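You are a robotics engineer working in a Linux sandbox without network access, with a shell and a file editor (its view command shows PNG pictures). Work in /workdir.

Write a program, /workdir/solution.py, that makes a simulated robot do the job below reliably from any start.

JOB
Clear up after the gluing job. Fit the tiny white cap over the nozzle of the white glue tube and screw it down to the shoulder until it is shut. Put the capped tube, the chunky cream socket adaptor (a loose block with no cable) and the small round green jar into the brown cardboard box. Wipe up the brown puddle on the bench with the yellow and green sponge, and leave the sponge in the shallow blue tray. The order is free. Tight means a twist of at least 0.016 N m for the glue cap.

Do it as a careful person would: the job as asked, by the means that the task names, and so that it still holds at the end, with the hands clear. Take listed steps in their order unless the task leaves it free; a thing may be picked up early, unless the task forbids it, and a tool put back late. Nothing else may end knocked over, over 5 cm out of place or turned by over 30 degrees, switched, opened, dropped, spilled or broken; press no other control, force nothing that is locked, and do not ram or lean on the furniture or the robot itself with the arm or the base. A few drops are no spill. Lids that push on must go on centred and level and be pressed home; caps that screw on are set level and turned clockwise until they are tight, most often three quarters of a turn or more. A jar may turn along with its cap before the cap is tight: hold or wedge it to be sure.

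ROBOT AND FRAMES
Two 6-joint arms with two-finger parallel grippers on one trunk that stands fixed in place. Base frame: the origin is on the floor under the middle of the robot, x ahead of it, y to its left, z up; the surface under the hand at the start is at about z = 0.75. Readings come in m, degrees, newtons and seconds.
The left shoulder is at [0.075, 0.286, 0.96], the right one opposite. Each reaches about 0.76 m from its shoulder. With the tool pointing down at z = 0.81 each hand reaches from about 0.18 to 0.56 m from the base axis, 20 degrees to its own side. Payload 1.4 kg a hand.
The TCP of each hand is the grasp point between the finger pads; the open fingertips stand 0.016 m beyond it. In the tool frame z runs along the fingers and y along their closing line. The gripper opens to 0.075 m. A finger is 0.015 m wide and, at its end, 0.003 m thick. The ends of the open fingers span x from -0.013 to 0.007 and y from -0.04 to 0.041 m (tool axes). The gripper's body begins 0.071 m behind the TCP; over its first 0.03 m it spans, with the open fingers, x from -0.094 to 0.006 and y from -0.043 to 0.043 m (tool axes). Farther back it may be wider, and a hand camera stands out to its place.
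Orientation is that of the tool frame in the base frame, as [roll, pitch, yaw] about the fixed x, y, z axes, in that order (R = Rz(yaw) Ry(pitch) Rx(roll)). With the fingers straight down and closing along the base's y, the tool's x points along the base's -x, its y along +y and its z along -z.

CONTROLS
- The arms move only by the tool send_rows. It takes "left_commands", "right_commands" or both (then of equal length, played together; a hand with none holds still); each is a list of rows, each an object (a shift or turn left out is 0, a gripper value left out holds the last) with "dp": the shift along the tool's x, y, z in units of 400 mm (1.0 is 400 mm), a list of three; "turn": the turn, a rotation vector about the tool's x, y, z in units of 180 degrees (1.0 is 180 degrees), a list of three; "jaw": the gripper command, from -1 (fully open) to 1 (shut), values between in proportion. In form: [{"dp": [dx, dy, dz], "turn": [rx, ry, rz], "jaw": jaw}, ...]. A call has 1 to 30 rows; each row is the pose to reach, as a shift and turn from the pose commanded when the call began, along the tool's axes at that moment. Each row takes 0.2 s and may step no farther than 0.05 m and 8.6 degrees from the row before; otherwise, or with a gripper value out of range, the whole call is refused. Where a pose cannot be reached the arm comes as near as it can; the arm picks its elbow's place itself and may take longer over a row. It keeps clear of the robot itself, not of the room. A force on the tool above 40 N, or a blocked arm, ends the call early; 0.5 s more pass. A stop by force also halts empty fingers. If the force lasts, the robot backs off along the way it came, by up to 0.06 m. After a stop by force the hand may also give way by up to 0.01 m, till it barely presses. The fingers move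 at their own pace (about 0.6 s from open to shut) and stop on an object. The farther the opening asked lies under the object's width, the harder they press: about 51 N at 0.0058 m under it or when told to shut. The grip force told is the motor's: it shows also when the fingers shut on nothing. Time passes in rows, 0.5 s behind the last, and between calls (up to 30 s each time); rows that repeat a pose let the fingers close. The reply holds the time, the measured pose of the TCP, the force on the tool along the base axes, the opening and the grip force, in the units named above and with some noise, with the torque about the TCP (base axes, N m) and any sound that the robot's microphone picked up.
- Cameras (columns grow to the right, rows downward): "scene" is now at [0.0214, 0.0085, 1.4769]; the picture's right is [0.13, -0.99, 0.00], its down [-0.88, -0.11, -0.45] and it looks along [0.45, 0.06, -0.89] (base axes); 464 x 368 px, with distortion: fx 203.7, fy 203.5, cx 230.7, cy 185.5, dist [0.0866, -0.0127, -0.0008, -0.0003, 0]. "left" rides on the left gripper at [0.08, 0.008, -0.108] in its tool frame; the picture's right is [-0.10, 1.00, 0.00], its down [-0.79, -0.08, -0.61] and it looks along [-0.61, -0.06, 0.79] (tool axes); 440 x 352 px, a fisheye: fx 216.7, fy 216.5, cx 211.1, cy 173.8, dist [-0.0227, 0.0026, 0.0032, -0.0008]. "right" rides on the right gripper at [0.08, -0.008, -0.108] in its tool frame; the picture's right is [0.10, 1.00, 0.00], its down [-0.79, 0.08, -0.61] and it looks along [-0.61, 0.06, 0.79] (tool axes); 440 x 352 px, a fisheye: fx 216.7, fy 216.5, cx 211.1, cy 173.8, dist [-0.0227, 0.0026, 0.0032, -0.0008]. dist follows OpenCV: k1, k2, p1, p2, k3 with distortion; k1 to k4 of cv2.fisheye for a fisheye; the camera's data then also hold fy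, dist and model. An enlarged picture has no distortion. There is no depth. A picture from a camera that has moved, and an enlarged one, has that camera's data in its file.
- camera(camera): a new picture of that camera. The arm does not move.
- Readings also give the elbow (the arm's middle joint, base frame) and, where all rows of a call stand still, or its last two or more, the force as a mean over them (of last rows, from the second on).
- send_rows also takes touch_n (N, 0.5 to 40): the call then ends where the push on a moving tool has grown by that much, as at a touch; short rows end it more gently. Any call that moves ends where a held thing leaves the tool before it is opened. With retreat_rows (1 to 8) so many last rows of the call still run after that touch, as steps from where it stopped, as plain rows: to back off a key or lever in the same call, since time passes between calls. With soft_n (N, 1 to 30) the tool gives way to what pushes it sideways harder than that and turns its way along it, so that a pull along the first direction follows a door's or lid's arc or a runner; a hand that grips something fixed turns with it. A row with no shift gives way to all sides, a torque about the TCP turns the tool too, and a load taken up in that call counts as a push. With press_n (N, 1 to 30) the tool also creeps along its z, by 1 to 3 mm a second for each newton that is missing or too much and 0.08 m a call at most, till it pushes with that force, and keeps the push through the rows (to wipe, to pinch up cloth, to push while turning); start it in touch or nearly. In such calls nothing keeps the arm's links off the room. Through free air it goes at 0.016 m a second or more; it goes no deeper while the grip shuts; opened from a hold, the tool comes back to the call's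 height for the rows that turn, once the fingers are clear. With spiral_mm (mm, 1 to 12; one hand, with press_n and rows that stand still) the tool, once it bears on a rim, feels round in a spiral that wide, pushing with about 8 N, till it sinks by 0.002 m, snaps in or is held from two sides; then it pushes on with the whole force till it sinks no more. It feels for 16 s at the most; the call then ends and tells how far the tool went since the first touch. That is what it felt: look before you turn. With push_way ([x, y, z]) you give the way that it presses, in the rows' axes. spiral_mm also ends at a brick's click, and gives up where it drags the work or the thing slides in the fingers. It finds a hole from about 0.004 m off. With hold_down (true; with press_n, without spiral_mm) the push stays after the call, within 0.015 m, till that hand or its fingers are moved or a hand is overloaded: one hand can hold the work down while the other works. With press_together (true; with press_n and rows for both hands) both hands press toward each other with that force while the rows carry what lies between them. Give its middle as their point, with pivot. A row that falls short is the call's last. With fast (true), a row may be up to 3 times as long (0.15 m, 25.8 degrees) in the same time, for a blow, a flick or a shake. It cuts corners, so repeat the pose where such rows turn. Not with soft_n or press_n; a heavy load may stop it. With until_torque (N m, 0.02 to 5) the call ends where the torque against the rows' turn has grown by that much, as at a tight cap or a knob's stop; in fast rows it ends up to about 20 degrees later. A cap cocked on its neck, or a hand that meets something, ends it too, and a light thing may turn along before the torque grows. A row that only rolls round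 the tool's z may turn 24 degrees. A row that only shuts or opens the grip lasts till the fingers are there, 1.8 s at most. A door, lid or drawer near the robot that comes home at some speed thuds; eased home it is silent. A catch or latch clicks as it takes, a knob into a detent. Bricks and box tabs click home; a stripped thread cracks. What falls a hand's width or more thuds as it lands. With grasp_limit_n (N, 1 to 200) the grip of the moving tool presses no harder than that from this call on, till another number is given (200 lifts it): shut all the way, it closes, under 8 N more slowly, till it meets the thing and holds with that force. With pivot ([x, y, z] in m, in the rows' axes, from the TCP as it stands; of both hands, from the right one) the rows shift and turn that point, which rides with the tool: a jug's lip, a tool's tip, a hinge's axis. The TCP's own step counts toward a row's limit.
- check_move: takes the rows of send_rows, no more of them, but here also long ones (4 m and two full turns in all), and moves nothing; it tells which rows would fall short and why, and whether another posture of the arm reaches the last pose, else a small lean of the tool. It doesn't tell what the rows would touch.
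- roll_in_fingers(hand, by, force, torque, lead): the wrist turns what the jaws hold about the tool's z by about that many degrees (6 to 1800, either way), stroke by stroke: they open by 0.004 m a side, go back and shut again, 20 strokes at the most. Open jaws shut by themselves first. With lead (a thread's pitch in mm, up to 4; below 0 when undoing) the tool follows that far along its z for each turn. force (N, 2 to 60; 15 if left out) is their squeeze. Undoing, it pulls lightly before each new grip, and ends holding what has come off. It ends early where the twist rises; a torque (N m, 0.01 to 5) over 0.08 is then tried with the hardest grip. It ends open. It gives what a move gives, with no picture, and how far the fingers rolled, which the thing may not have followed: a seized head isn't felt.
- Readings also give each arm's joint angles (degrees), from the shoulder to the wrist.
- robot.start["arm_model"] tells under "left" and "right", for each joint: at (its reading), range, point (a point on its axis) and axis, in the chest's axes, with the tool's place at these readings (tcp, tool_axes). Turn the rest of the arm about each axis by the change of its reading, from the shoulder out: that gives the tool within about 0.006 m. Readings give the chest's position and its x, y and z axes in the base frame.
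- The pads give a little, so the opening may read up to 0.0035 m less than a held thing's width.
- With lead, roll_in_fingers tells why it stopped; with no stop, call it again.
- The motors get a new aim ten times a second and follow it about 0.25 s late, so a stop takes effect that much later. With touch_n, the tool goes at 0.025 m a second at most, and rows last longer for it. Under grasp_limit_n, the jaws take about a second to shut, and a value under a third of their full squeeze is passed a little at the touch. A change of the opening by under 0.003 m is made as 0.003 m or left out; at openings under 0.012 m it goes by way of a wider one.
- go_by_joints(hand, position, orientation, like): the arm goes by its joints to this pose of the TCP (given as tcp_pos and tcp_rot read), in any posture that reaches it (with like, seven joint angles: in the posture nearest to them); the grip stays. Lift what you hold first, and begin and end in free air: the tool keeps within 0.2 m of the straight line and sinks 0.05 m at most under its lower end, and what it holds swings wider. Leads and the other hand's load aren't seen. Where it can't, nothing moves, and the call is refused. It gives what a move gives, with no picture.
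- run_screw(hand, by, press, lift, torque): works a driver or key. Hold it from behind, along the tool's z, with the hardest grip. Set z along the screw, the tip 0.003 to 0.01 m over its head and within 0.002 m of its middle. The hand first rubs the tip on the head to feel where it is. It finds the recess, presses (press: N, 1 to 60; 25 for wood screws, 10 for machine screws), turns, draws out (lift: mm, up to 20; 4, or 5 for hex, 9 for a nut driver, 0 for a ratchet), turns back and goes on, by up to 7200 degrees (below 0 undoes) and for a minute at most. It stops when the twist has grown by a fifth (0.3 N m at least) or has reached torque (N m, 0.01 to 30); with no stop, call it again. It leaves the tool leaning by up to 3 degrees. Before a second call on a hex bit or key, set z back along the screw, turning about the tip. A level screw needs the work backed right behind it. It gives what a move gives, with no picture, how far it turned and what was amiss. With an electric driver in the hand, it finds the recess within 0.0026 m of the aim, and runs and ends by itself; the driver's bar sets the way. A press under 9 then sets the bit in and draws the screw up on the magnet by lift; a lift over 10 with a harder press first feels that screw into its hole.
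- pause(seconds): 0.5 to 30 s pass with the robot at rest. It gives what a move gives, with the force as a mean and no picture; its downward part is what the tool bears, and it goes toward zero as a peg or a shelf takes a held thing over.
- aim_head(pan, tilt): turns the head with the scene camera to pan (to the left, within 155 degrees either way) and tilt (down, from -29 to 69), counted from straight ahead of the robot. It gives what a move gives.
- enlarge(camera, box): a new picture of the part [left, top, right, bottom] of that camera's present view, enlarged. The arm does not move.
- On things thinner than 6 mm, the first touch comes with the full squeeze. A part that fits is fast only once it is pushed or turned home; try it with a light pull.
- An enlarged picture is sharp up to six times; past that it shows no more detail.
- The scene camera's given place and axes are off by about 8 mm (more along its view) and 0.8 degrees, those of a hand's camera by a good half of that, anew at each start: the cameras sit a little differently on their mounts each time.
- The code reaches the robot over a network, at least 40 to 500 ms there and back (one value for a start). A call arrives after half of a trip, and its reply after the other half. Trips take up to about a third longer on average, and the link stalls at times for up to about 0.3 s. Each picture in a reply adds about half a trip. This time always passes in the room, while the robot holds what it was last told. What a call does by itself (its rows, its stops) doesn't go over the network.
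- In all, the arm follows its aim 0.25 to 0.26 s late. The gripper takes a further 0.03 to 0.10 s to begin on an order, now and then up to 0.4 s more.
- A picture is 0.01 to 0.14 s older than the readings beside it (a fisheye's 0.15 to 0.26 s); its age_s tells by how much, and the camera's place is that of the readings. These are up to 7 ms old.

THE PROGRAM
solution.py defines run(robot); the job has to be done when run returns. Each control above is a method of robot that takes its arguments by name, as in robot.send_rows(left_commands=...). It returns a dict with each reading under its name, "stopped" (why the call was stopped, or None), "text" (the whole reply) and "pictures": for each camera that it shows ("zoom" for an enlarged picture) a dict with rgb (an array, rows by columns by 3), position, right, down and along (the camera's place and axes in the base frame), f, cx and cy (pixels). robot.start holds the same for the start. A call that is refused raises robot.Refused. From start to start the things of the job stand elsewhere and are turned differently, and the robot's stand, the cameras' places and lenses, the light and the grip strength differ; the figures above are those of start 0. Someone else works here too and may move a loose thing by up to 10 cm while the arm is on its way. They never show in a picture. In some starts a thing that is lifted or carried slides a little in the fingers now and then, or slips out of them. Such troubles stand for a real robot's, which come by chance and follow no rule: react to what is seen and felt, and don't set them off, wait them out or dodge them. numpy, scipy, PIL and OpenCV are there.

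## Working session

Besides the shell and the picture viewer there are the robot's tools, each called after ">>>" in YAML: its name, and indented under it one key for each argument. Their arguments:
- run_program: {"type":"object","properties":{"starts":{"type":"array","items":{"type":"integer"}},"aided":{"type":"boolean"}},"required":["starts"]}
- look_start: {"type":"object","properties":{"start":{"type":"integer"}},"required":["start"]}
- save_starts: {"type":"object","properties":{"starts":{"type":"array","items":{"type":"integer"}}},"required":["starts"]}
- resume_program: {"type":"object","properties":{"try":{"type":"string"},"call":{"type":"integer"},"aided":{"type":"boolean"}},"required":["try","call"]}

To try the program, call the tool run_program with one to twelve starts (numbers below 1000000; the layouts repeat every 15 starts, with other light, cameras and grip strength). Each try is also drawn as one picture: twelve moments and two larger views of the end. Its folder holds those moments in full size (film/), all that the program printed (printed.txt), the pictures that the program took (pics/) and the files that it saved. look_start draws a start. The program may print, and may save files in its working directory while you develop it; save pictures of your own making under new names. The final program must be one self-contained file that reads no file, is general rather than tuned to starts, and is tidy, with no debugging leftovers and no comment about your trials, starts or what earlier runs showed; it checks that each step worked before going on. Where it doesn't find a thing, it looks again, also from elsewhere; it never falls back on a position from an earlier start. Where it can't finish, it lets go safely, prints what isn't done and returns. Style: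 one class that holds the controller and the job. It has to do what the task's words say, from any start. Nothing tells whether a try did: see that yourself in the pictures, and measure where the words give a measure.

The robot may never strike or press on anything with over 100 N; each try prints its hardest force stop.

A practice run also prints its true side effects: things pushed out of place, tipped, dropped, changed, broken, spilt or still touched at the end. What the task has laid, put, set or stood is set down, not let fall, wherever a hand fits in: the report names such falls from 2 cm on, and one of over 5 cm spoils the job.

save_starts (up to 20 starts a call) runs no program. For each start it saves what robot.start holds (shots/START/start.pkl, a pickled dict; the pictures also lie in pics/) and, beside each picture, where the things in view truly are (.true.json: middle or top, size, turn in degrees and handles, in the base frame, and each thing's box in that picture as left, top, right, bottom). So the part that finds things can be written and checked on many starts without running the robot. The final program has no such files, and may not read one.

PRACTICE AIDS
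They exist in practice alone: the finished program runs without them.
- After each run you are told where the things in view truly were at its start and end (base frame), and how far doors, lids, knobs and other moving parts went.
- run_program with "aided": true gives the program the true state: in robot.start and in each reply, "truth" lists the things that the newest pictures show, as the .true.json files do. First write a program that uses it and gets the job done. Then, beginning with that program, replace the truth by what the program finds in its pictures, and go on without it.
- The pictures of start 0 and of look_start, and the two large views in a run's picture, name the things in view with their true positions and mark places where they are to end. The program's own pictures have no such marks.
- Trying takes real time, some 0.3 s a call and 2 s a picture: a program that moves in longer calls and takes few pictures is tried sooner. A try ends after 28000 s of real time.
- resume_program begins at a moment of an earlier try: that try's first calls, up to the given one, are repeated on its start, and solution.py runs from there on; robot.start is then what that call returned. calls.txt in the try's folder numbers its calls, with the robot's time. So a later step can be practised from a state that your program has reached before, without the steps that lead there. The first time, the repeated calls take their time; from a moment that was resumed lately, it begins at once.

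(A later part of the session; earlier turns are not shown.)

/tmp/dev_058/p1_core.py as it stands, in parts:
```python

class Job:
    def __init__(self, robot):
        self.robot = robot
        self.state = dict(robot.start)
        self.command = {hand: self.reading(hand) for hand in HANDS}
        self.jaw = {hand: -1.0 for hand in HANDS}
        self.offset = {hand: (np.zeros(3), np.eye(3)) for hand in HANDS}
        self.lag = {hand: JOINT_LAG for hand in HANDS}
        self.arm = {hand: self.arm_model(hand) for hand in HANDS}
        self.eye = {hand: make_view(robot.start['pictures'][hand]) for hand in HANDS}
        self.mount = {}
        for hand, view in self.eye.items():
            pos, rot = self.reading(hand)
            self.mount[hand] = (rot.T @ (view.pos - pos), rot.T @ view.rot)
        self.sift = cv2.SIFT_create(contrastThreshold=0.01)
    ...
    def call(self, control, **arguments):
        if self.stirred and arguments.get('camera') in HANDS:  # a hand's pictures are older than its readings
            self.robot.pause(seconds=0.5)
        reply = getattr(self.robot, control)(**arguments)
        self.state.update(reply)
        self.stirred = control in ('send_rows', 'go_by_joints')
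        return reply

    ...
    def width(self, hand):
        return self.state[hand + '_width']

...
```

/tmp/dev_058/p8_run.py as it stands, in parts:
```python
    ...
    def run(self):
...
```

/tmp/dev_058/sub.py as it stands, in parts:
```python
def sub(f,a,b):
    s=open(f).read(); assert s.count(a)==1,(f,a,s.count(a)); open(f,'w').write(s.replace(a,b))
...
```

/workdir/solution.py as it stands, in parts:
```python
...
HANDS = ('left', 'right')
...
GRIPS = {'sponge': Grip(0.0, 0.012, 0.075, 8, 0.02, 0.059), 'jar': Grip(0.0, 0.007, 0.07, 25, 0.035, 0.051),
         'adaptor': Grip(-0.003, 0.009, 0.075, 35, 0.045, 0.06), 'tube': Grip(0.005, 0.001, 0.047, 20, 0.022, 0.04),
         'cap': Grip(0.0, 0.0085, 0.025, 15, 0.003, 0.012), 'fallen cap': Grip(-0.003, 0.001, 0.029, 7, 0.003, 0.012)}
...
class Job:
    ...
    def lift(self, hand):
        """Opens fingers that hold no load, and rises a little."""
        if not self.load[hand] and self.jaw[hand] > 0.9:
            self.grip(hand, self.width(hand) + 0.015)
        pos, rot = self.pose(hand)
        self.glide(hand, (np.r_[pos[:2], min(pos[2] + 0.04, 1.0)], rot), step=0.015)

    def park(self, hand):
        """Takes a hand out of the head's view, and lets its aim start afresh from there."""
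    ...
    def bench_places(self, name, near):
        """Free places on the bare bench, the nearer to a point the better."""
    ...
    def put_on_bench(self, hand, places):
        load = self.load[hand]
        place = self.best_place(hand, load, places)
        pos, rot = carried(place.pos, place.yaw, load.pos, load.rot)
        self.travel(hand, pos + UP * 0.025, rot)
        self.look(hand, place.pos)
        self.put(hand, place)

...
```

```bash
cd /workdir/dev && cat p6_wipe.py p7_cap.py p8_run.py
```

```text
    # ---- wiping

    def strokes(self, hold):
        """The sponge's turn and the corners of a loop along which it covers the puddle, with the cost."""
        yaws = np.arange(0, 360, 15.0)
        level = turn(UP, yaws)
        local = self.puddle @ level
        low, high = local.min(1), local.max(1)
        reach = np.maximum((high - low) / 2 - (0.032, 0.0, 0.0), (0.005, 0.03, 0.0))
        signs = [(-1, -1, 0), (-1, 1, 0), (1, 1, 0), (1, -1, 0)]
        loop = turned((low + high)[:, None] / 2 + reach[:, None] * signs, level)
        points = loop[:, :, None] + turned(footprint('sponge'), level)[:, None] + UP * 0.008
        pos, rot = carried(loop, np.repeat(yaws[:, None], 4, 1), hold.pos, hold.rot)
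        cost = self.strain('right', pos, rot, 0.05, ('sponge',), 0.03)
        cost = (cost + lack(self.clearance(points, ('sponge',)), 0.03, 0.012) ** 3).max(1)
        return yaws[cost.argmin()], loop[cost.argmin()], cost.min()

    def wipe(self):
        holds = self.best_holds('right', 'sponge')
        for hold in holds:
            hold.cost += self.strokes(hold)[2] + self.best_place('right', hold, self.tray_places()).cost
        self.pick('right', min(holds, key=lambda hold: hold.cost))
        load = self.load['right']
        yaw, loop, cost = self.strokes(load)
        if cost > 20:
            raise RuntimeError('there is no room to wipe')
        way, rot = carried(loop, yaw, load.pos, load.rot)
        self.travel('right', way[0] + UP * 0.02, rot)
        self.look('right', loop.mean(0))
        self.glide('right', (way[0] - UP * 0.004, rot), step=0.008)
        self.glide('right', *[(pos - UP * 0.005, rot) for pos in [*way[1:], way[0]] * 4], step=0.016)
        self.glide('right', (way[0] + UP * 0.025, rot), step=0.012)
        self.check_load('right')
        self.puddle, self.wiped = self.puddle[:0], True
        self.put_sponge_away()

    def put_sponge_away(self):
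        if not self.load['right']:
            self.pick('right', self.best_hold('right', 'sponge', self.tray_places()))
        self.put_into('right', 'tray', self.tray_places)

    # ---- capping

    def in_tool(self, hand, base, axis):
        pos, rot = self.pose(hand)
        return (base - pos) @ rot, axis @ rot

    def from_tool(self, hand, base, axis):
        pos, rot = self.pose(hand)
        return pos + rot @ base, rot @ axis

    def fit_held(self, view, shape, base, axis, across, depth, tilt, gaps, least):
        """Fits a round body whose place is known so well across the line of sight and along it."""
        spread = (frame(base - view.pos, view.rot[:, 0]) * (*np.broadcast_to(across, 2), depth)).T
        base, axis, match = fit_round(view, shape, base, axis, spread, tilt, gaps)
        if match < least:
            raise RuntimeError('the tube or its cap is not seen where it should be')
        return base, axis

    def present_tube(self):
        """Holds the tube nozzle up where the right hand can work on it, and returns a picture of it in the fingers."""
        load = self.load['left']
        spots = STATION + 0.02 * np.array([(i, j, 0) for i in range(-2, 4) for j in range(-3, 3)])
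        outward = (spots - self.arm['left'].points[0]) * (1, 1, 0)
        rots = np.array([turn(np.cross(UP, out), 12) @ frame(out, -UP) for out in outward])
        tail = spots[:, None] + turned((footprint('tube') - load.pos) @ load.rot, rots)
        cost = self.strain('left', spots, rots, 0.04, ('tube',), 0)
        cost += lack(self.clearance(tail, ('tube',)), 0.03, 0.01) ** 3
        room = sample(self.room, plan_pixels(spots)[None])[0]
        if 'cap' in self.things:
            cost += lack(np.linalg.norm((spots - self.things['cap'].pos)[:, :2], axis=1), 0.11, 0.02) ** 2
        best = (cost + 10 * np.linalg.norm(spots - STATION, axis=1) - 40 * np.minimum(room, 0.06)).argmin()
        self.travel('left', spots[best], rots[best])
        self.nozzle = (TUBE_RIM - load.pos) @ load.rot, TUBE_AXIS @ load.rot
        base, axis = self.from_tool('left', *self.nozzle)
        view = self.hand_view('left', base + axis * 0.01, 45)
        shape = NOZZLE_BELOW if 'cap' in self.things else TUBE_BELOW
        base, axis = self.fit_held(view, shape, base, axis, (0.001, 0.004), 0.0005, (2, 0.5), (0.0006, 0.0003), 0.3)
        self.nozzle, self.link = self.in_tool('left', base, axis), None
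        out = unit(rots[best][:, 2] * (1, 1, 0))
        self.things['upright'] = thing_at(np.r_[base[:2], base[2] + 0.03 - SIZE['upright'][2]] - out * 0.06,
                                          np.degrees(np.arctan2(out[1], out[0])))
        return view

    def sight_tube(self, bare):
        """Finds the tube's rim with both hands' cameras, and with it how their ideas of the working frame differ.

        Returns the two pictures, and the rim and the axis for the right hand. Bare tells that the nozzle is in view.
        """
        base, axis = self.from_tool('left', *self.nozzle)
        below = self.hand_view('left', base + axis * 0.018, 37)
        base, axis = self.fit_held(below, NOZZLE_BELOW if bare else TUBE_BELOW, base, axis, (0.0005, 0.0015), 0.0001,
                                   (1 if bare else 0.3, 0), (0.0005, 0.0003), 0.35)
        self.nozzle = self.in_tool('left', base, axis)
        if self.link is None:
            above = self.hand_view('right', base + axis * 0.02, 55)
            rim = self.fit_held(above, SHOULDER, base, axis, 0.009, 0.009, 0, (0.002, 0.0007), 0.5)[0]
            self.link = rim - base, np.zeros(3)
        else:
            above = self.hand_view('right', base + self.link[0] + axis * 0.018, 37)
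        rim, upward = self.fit_held(above, NOZZLE_ABOVE if bare else SHOULDER, base + self.link[0],
                                    unit(axis + self.link[1]), 0.002, 0.0001, 4 if bare else 0, (0.0008, 0.0003), 0.4)
        if np.linalg.norm(upward - axis) > 0.09:  # the tube has tipped in the fingers, which shows best from above
            self.nozzle, axis = self.in_tool('left', base, upward), upward
        self.link = rim - base, upward - axis
        return above, below, rim, upward

    def sight_nozzle(self, stage):
        """Where the neck's top and axis are for the right hand, and the cap's axis."""
        above, below, rim, axis = self.sight_tube(stage < 3)
        mouth, cap_axis = self.from_tool('right', *self.cap)
        if stage < 3:
            mouth, cap_axis = self.fit_held(above, CAP_HELD, mouth, cap_axis, 0.0008, 0.0002, (0.4, 1.5),
                                            (0.0005, 0.0003), 0.3)
            self.cap = self.in_tool('right', mouth, cap_axis)
        if 0 < stage < 4:  # the left camera tells the right one's error in depth
            guess, upward = mouth - self.link[0], unit(cap_axis - self.link[1])
            seen = self.fit_held(below, CAP_MOUTH, guess, upward, 0.002, 0.0001, 1, (0.001, 0.0003), 0.4)[0]
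            depth, sight = unit(rim - above.pos), unit(seen - below.pos)
            across = np.cross(depth, sight)
            error = depth * (np.cross(guess - seen, sight) @ across) / (across @ across)
            rim, self.link = rim + error, (self.link[0] + error, self.link[1])
        return rim + axis * NECK_TOP, axis, cap_axis

    def seat_cap(self):
        """Brings the cap over the nozzle and lowers it onto the neck in steps, looking before each."""
        load = self.load['right']
        self.cap = (-UP * CAP_SUNK - load.pos) @ load.rot, UP @ load.rot
        self.hover(self.cap[0][2] + 0.042)
        for stage, height in enumerate((0.021, 0.017, 0.009, 0.003, 0.001, -0.002)):
            neck, axis, cap_axis = self.sight_nozzle(stage)
            rot, lean = self.pose('right')[1], np.cross(cap_axis, axis)
            rot = rotation(lean) @ rot if np.linalg.norm(lean) > 0.02 else rot
            self.glide('right', (neck + axis * height - rot @ self.cap[0], rot), step=0.01)
            self.trim('right', neck + axis * height, self.cap[0], 0.0004, 0.0015 if height > 0 else 0.004)
            for hand in HANDS:
                self.check_load(hand)
        self.load['right'], self.to_turn = None, 360
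        del self.things['cap']
        self.roll(90, 2 * TIGHT_TWIST)

    def hover(self, height, opening=None):
        """Brings the right hand over the held tube's rim, along its axis."""
        base, axis = self.from_tool('left', *self.nozzle)
        self.travel('right', base + axis * height, frame(-axis, heading(-140)), opening)
        self.look('right', base - UP * 0.08)

    def roll(self, degrees, twist):
        """Turns the right tool clockwise about the cap's axis. Tells whether this twist stopped it."""
        (pos, rot), parts = self.pose('right'), np.linspace(0, 1, int(degrees / 7.5) + 2)[1:]
        rots = rot @ turn(UP, degrees * parts)
        way = pos + (rot - rots) @ self.cap[0] + np.outer(parts, rot[:, 2]) * PITCH * degrees / 360
        stopped = self.glide('right', *zip(way, rots), until_torque=twist)
        self.to_turn -= np.degrees(rotvec(rot.T @ self.pose('right')[1])[2])
        self.check_load('left')
        return stopped

    def sees_cap_on(self, view):
        """Whether a picture of the left camera shows the cap on the nozzle."""
        base, axis = self.from_tool('left', *self.nozzle)
        spread = frame(axis, view.rot[:, 0]).T * [[0.0007], [0.00001], [0.0015]]
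        return fit_round(view, CAP_WHOLE, base + axis * CAP_SEAT, axis, spread, 1, (0.0006, 0.0003))[2] > 0.4

    def face_cap(self):
        """Brings the open right fingers to either side of the cap's collar."""
        self.grip('right', CAP_OPENING)
        self.cap = COLLAR_HOLD + UP * PITCH * np.clip(self.to_turn / 360, 0, 1), -UP
        for _ in range(4):
            rim, axis = np.add(self.from_tool('left', *self.nozzle), self.link)
            rot = frame(-axis, heading(-160))  # turned any less, the back of the hand meets the other hand
            self.glide('right', (rim - rot @ self.cap[0], rot), step=0.01)
            rim = self.sight_tube(False)[2]
            if np.linalg.norm(self.from_tool('right', *self.cap)[0] - rim) < 0.007:
                break
        self.trim('right', rim, self.cap[0], 0.001, 0.001)

    def take_collar(self):
        """Grips the cap's collar. Too small or too great a width tells that the right camera is out in depth."""
        for _ in range(4):
            self.grip('right', 0, 20)
            width = self.width('right')
            deeper = 0.003 if width < 0.0094 else -0.004 if width > 0.0135 else 0
            self.link = self.link[0] + self.camera_pose('right')[1][:, 2] * deeper, self.link[1]
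            if 0.008 < width < 0.0135:
                return
            self.face_cap()
        raise RuntimeError("the fingers do not find the cap's collar")

    def screw_cap(self):
        """Turns the cap, stroke by stroke, until it is down and the twist has stopped it three times there."""
        stops = 0
        for _ in range(16):
            self.face_cap()
            self.take_collar()
            stopped = self.roll(70, TIGHT_TWIST * (1 if self.to_turn < 120 else 2))
            stops = stops + (1 if self.to_turn < 60 else 0.4) if stopped else max(stops - 1, 0)
            if stops >= 3:
                return self.grip('right', CAP_OPENING)
        raise RuntimeError('the cap does not get tight')

    def stand_cap_up(self):
        if not self.within_reach('right', 'fallen cap', True):
            return
        self.pick('right', self.best_holds('right', 'fallen cap', True)[0])
        load, tilt = self.load['right'], turn((0, 1, 0), -LEAN_TO_TAKE - LEAN_TO_STAND)
        foot = np.array([-0.003, 0.0, 0.006])  # a little short of it, so that it is set right down
        load.name, load.pos, load.rot = 'cap', tilt @ (load.pos - foot), tilt @ load.rot
        del self.things['fallen cap']
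        self.put_on_bench('right', self.bench_places('cap', load.home))

    def close_tube(self):
        if self.to_turn is None:
            self.seek('cap')
        if 'fallen cap' in self.things:
            return self.stand_cap_up()
        for hand, name in zip(HANDS, ('tube', 'cap')):
            if name in self.things and not self.within_reach(hand, name, True):
                return
        self.pick('left', self.best_holds('left', 'tube', True)[0])
        view = self.present_tube()
        if 'cap' in self.things:
            self.pick('right', self.best_holds('right', 'cap', True)[0])
            self.seat_cap()
        elif not self.sees_cap_on(view):
            self.to_turn = None
            raise RuntimeError('the cap is neither on the bench nor on the nozzle')
        else:
            self.to_turn = 360 if self.to_turn is None else self.to_turn
            self.hover(0.06, CAP_OPENING)
            self.sight_tube(False)
        self.screw_cap()
        self.tight = True
        self.lift('right')
        self.park('right')
        del self.things['upright']
        self.pack('tube')

    # ---- the job

    def chores(self):
        """What is still to do, in order, with the things that each needs and the chore that it has to wait for."""
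        wiping, capping, packing = 'wipe up the puddle', 'cap the tube', 'put the %s into the box'
        on_top = 'tube' in self.things and self.things['tube'].pos[2] > BENCH + 0.02
        waits, chores = {'tube': capping, 'adaptor': packing % 'tube' if on_top else None}, []
        if self.knows('puddle') or not self.wiped:
            chores.append(Chore(wiping, ('puddle', 'sponge', 'tray'), self.wipe, None))
        if not self.inside('sponge', 'tray'):
            chores.append(Chore('leave the sponge in the tray', ('sponge', 'tray'), self.put_sponge_away, wiping))
        if not self.tight:
            chores.append(Chore(capping, ('tube',), self.close_tube, None))
        return chores + [Chore(packing % name, (name, 'box'), partial(self.pack, name), waits.get(name))
                         for name in CARGO if name not in self.packed]

    def next_chore(self):
        """The first chore that is neither waiting nor given up; one that keeps failing lets the others go first."""
        todo = {chore.wording: chore for chore in self.chores() if self.attempts[chore.wording] < MOST_ATTEMPTS}
        ready = [chore for chore in todo.values() if chore.after not in todo]
        return min(ready, key=lambda chore: self.failures[chore.wording] // 2, default=None)

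    def attempt(self, chore):
        self.attempts[chore.wording] += 1
        self.daring = 11 if self.failures[chore.wording] < 2 else 30
        for name in chore.needs:
            self.seek(name)
            if not self.knows(name):
                raise RuntimeError('the %s is not found' % name)
        if chore.wording in [other.wording for other in self.chores()]:
            chore.step()

    def seek(self, name):
        """Looks with the hands' cameras, from several places, for what the head has not seen."""
        for hand, side in (('right', -0.12), ('right', -0.36), ('left', 0.12), ('left', 0.36)):
            if self.knows(name):
                break
            if not self.sightings[hand]:
                self.calibrate(hand)
            spot = np.array([0.44, side, BENCH])
            self.travel(hand, spot + UP * 0.17, frame(-UP, (0, side, 0)), FULL_OPENING)
            view = self.look(hand, spot)
            if name == 'puddle':
                self.find_puddle(view)
            elif name == 'cap':
                image, seen = top_view(view)
                self.find_cap(overhead(image, view.pos), (depth_in(seen) > 0.016) & (self.room > 0.006))
            elif thing := locate(view, name):
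                self.things[name] = thing
                if name in CARGO:
                    self.note_packing(name)
            if self.knows(name) or abs(side) > 0.3:
                self.park(hand)

    def let_go(self):
        """Sets down what the hands still hold, and takes them clear."""
        self.call('pause', seconds=1)
        for hand in reversed(HANDS):
            load = self.load[hand]
            try:
                if load and self.width(hand) > GRIPS[load.name].least / 2:
                    self.lift(hand)
                    self.put_on_bench(hand, self.bench_places(load.name, load.home))
            except (RuntimeError, self.robot.Refused) as trouble:
                print('Setback:', trouble)
            self.load[hand] = None
            self.lift(hand)
            self.park(hand)
            self.things.pop('upright', None)

    def run(self):
        while self.failures[None] < 4:
            chore = None
            try:
                self.survey()
                if not self.gauged:
                    self.gauge('right')
                elif chore := self.next_chore():
                    self.attempt(chore)
                else:
                    break
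            except (RuntimeError, self.robot.Refused) as trouble:
                print('Setback:', trouble)
                self.failures[chore and chore.wording] += 1
                self.let_go()
        for chore in self.chores():
            print('Not done:', chore.wording)
```

```bash
cd /workdir/dev && cat sub.py && cat > /tmp/ed1.py <<'EOF'
import sys
sys.path.insert(0, '/workdir/dev')
from sub import sub
sub('p1_core.py', '''class Job:
    def __init__(self, robot):
        self.robot = robot
''', '''class Job:
    """Steers both arms, keeps track of what lies where, and works through the chores until none is left."""

    def __init__(self, robot):
        self.robot = robot
        self.troubles = (RuntimeError, ValueError, cv2.error, robot.Refused)
''')
sub('p8_run.py', '''    def let_go(self):
        """Sets down what the hands still hold, and takes them clear."""
        self.call('pause', seconds=1)
        for hand in reversed(HANDS):
            load = self.load[hand]
            try:
                if load and self.width(hand) > GRIPS[load.name].least / 2:
                    self.lift(hand)
                    self.put_on_bench(hand, self.bench_places(load.name, load.home))
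            except (RuntimeError, self.robot.Refused) as trouble:
                print('Setback:', trouble)
            self.load[hand] = None
            self.lift(hand)
            self.park(hand)
            self.things.pop('upright', None)
''', '''    def set_aside(self, hand):
        load = self.load[hand]
        if load and self.width(hand) > GRIPS[load.name].least / 2:
            self.lift(hand)
            self.put_on_bench(hand, self.bench_places(load.name, load.home))

    def let_go(self):
        """Sets down what the hands still hold, and takes them clear."""
        self.call('pause', seconds=1)
        for hand in reversed(HANDS):
            for step in (self.set_aside, self.lift, self.park):
                try:
                    step(hand)
                except self.troubles as trouble:
                    print('Setback:', trouble)
                self.load[hand] = None
            self.things.pop('upright', None)
''')
sub('p8_run.py', '''            except (RuntimeError, self.robot.Refused) as trouble:
                print('Setback:', trouble)
                self.failures''', '''            except self.troubles as trouble:
                print('Setback:', trouble)
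                self.failures''')
EOF
python3 /tmp/ed1.py && cat > fin.sh <<'EOF'
#!/bin/bash
cd /workdir/dev
python3 - <<'PY'
import glob, re
parts = [open(f).read().strip('\n') for f in sorted(glob.glob('p[0-8]_*.py'))]
text = parts[0] + '\n\n\n' + '\n\n'.join(parts[1:]) + '\n\n\ndef run(robot):\n    Job(robot).run()\n'
open('../solution.py', 'w').write(text)
compile(text, 'solution.py', 'exec')
print(len(text.splitlines()), 'lines; longest', max(map(len, text.splitlines())))
PY
EOF
chmod +x fin.sh && ./fin.sh && cd .. && (python3 -m pyflakes solution.py; python3 -m pycodestyle --max-line-length=120 solution.py) 2>&1 | head; grep -n "open(\|pickle\|print(" solution.py; tail -50 solution.py; md5sum solution.py
```

```text
def sub(f,a,b):
    s=open(f).read(); assert s.count(a)==1,(f,a,s.count(a)); open(f,'w').write(s.replace(a,b))
def between(f,a,b,new):
    s=open(f).read(); assert s.count(a)==1,(f,a,s.count(a)); i=s.index(a); j=s.index(b,i+1) if b else len(s); open(f,'w').write(s[:i]+new+s[j:])
1600 lines; longest 120
python3.13: No module named pyflakes
python3.13: No module named pycodestyle
472:def footprint(name):
837:        points = (thing.pos + footprint(name) @ turn(UP, thing.yaw).T - around.pos) @ turn(UP, around.yaw)
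978:            body = np.r_[body, (footprint(load.name) - UP * (slack(load.name) - 0.012) - load.pos) @ load.rot]
1077:        points = pos[:, None] + turned(footprint(name), turn(UP, yaw)) + UP * 0.008
1282:        points = loop[:, :, None] + turned(footprint('sponge'), level)[:, None] + UP * 0.008
1336:        tail = spots[:, None] + turned((footprint('tube') - load.pos) @ load.rot, rots)
1576:                    print('Setback:', trouble)
1592:                print('Setback:', trouble)
1596:            print('Not done:', chore.wording)
                self.find_puddle(view)
            elif name == 'cap':
                image, seen = top_view(view)
                self.find_cap(overhead(image, view.pos), (depth_in(seen) > 0.016) & (self.room > 0.006))
            elif thing := locate(view, name):
                self.things[name] = thing
                if name in CARGO:
                    self.note_packing(name)
            if self.knows(name) or abs(side) > 0.3:
                self.park(hand)

    def set_aside(self, hand):
        load = self.load[hand]
        if load and self.width(hand) > GRIPS[load.name].least / 2:
            self.lift(hand)
            self.put_on_bench(hand, self.bench_places(load.name, load.home))

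    def let_go(self):
        """Sets down what the hands still hold, and takes them clear."""
        self.call('pause', seconds=1)
        for hand in reversed(HANDS):
            for step in (self.set_aside, self.lift, self.park):
                try:
                    step(hand)
                except self.troubles as trouble:
                    print('Setback:', trouble)
                self.load[hand] = None
            self.things.pop('upright', None)

    def run(self):
        while self.failures[None] < 4:
            chore = None
            try:
                self.survey()
                if not self.gauged:
                    self.gauge('right')
                elif chore := self.next_chore():
                    self.attempt(chore)
                else:
                    break
            except self.troubles as trouble:
                print('Setback:', trouble)
                self.failures[chore and chore.wording] += 1
                self.let_go()
        for chore in self.chores():
            print('Not done:', chore.wording)


def run(robot):
    Job(robot).run()
1b4b2e4d28117b09153273d870732a31  solution.py
```

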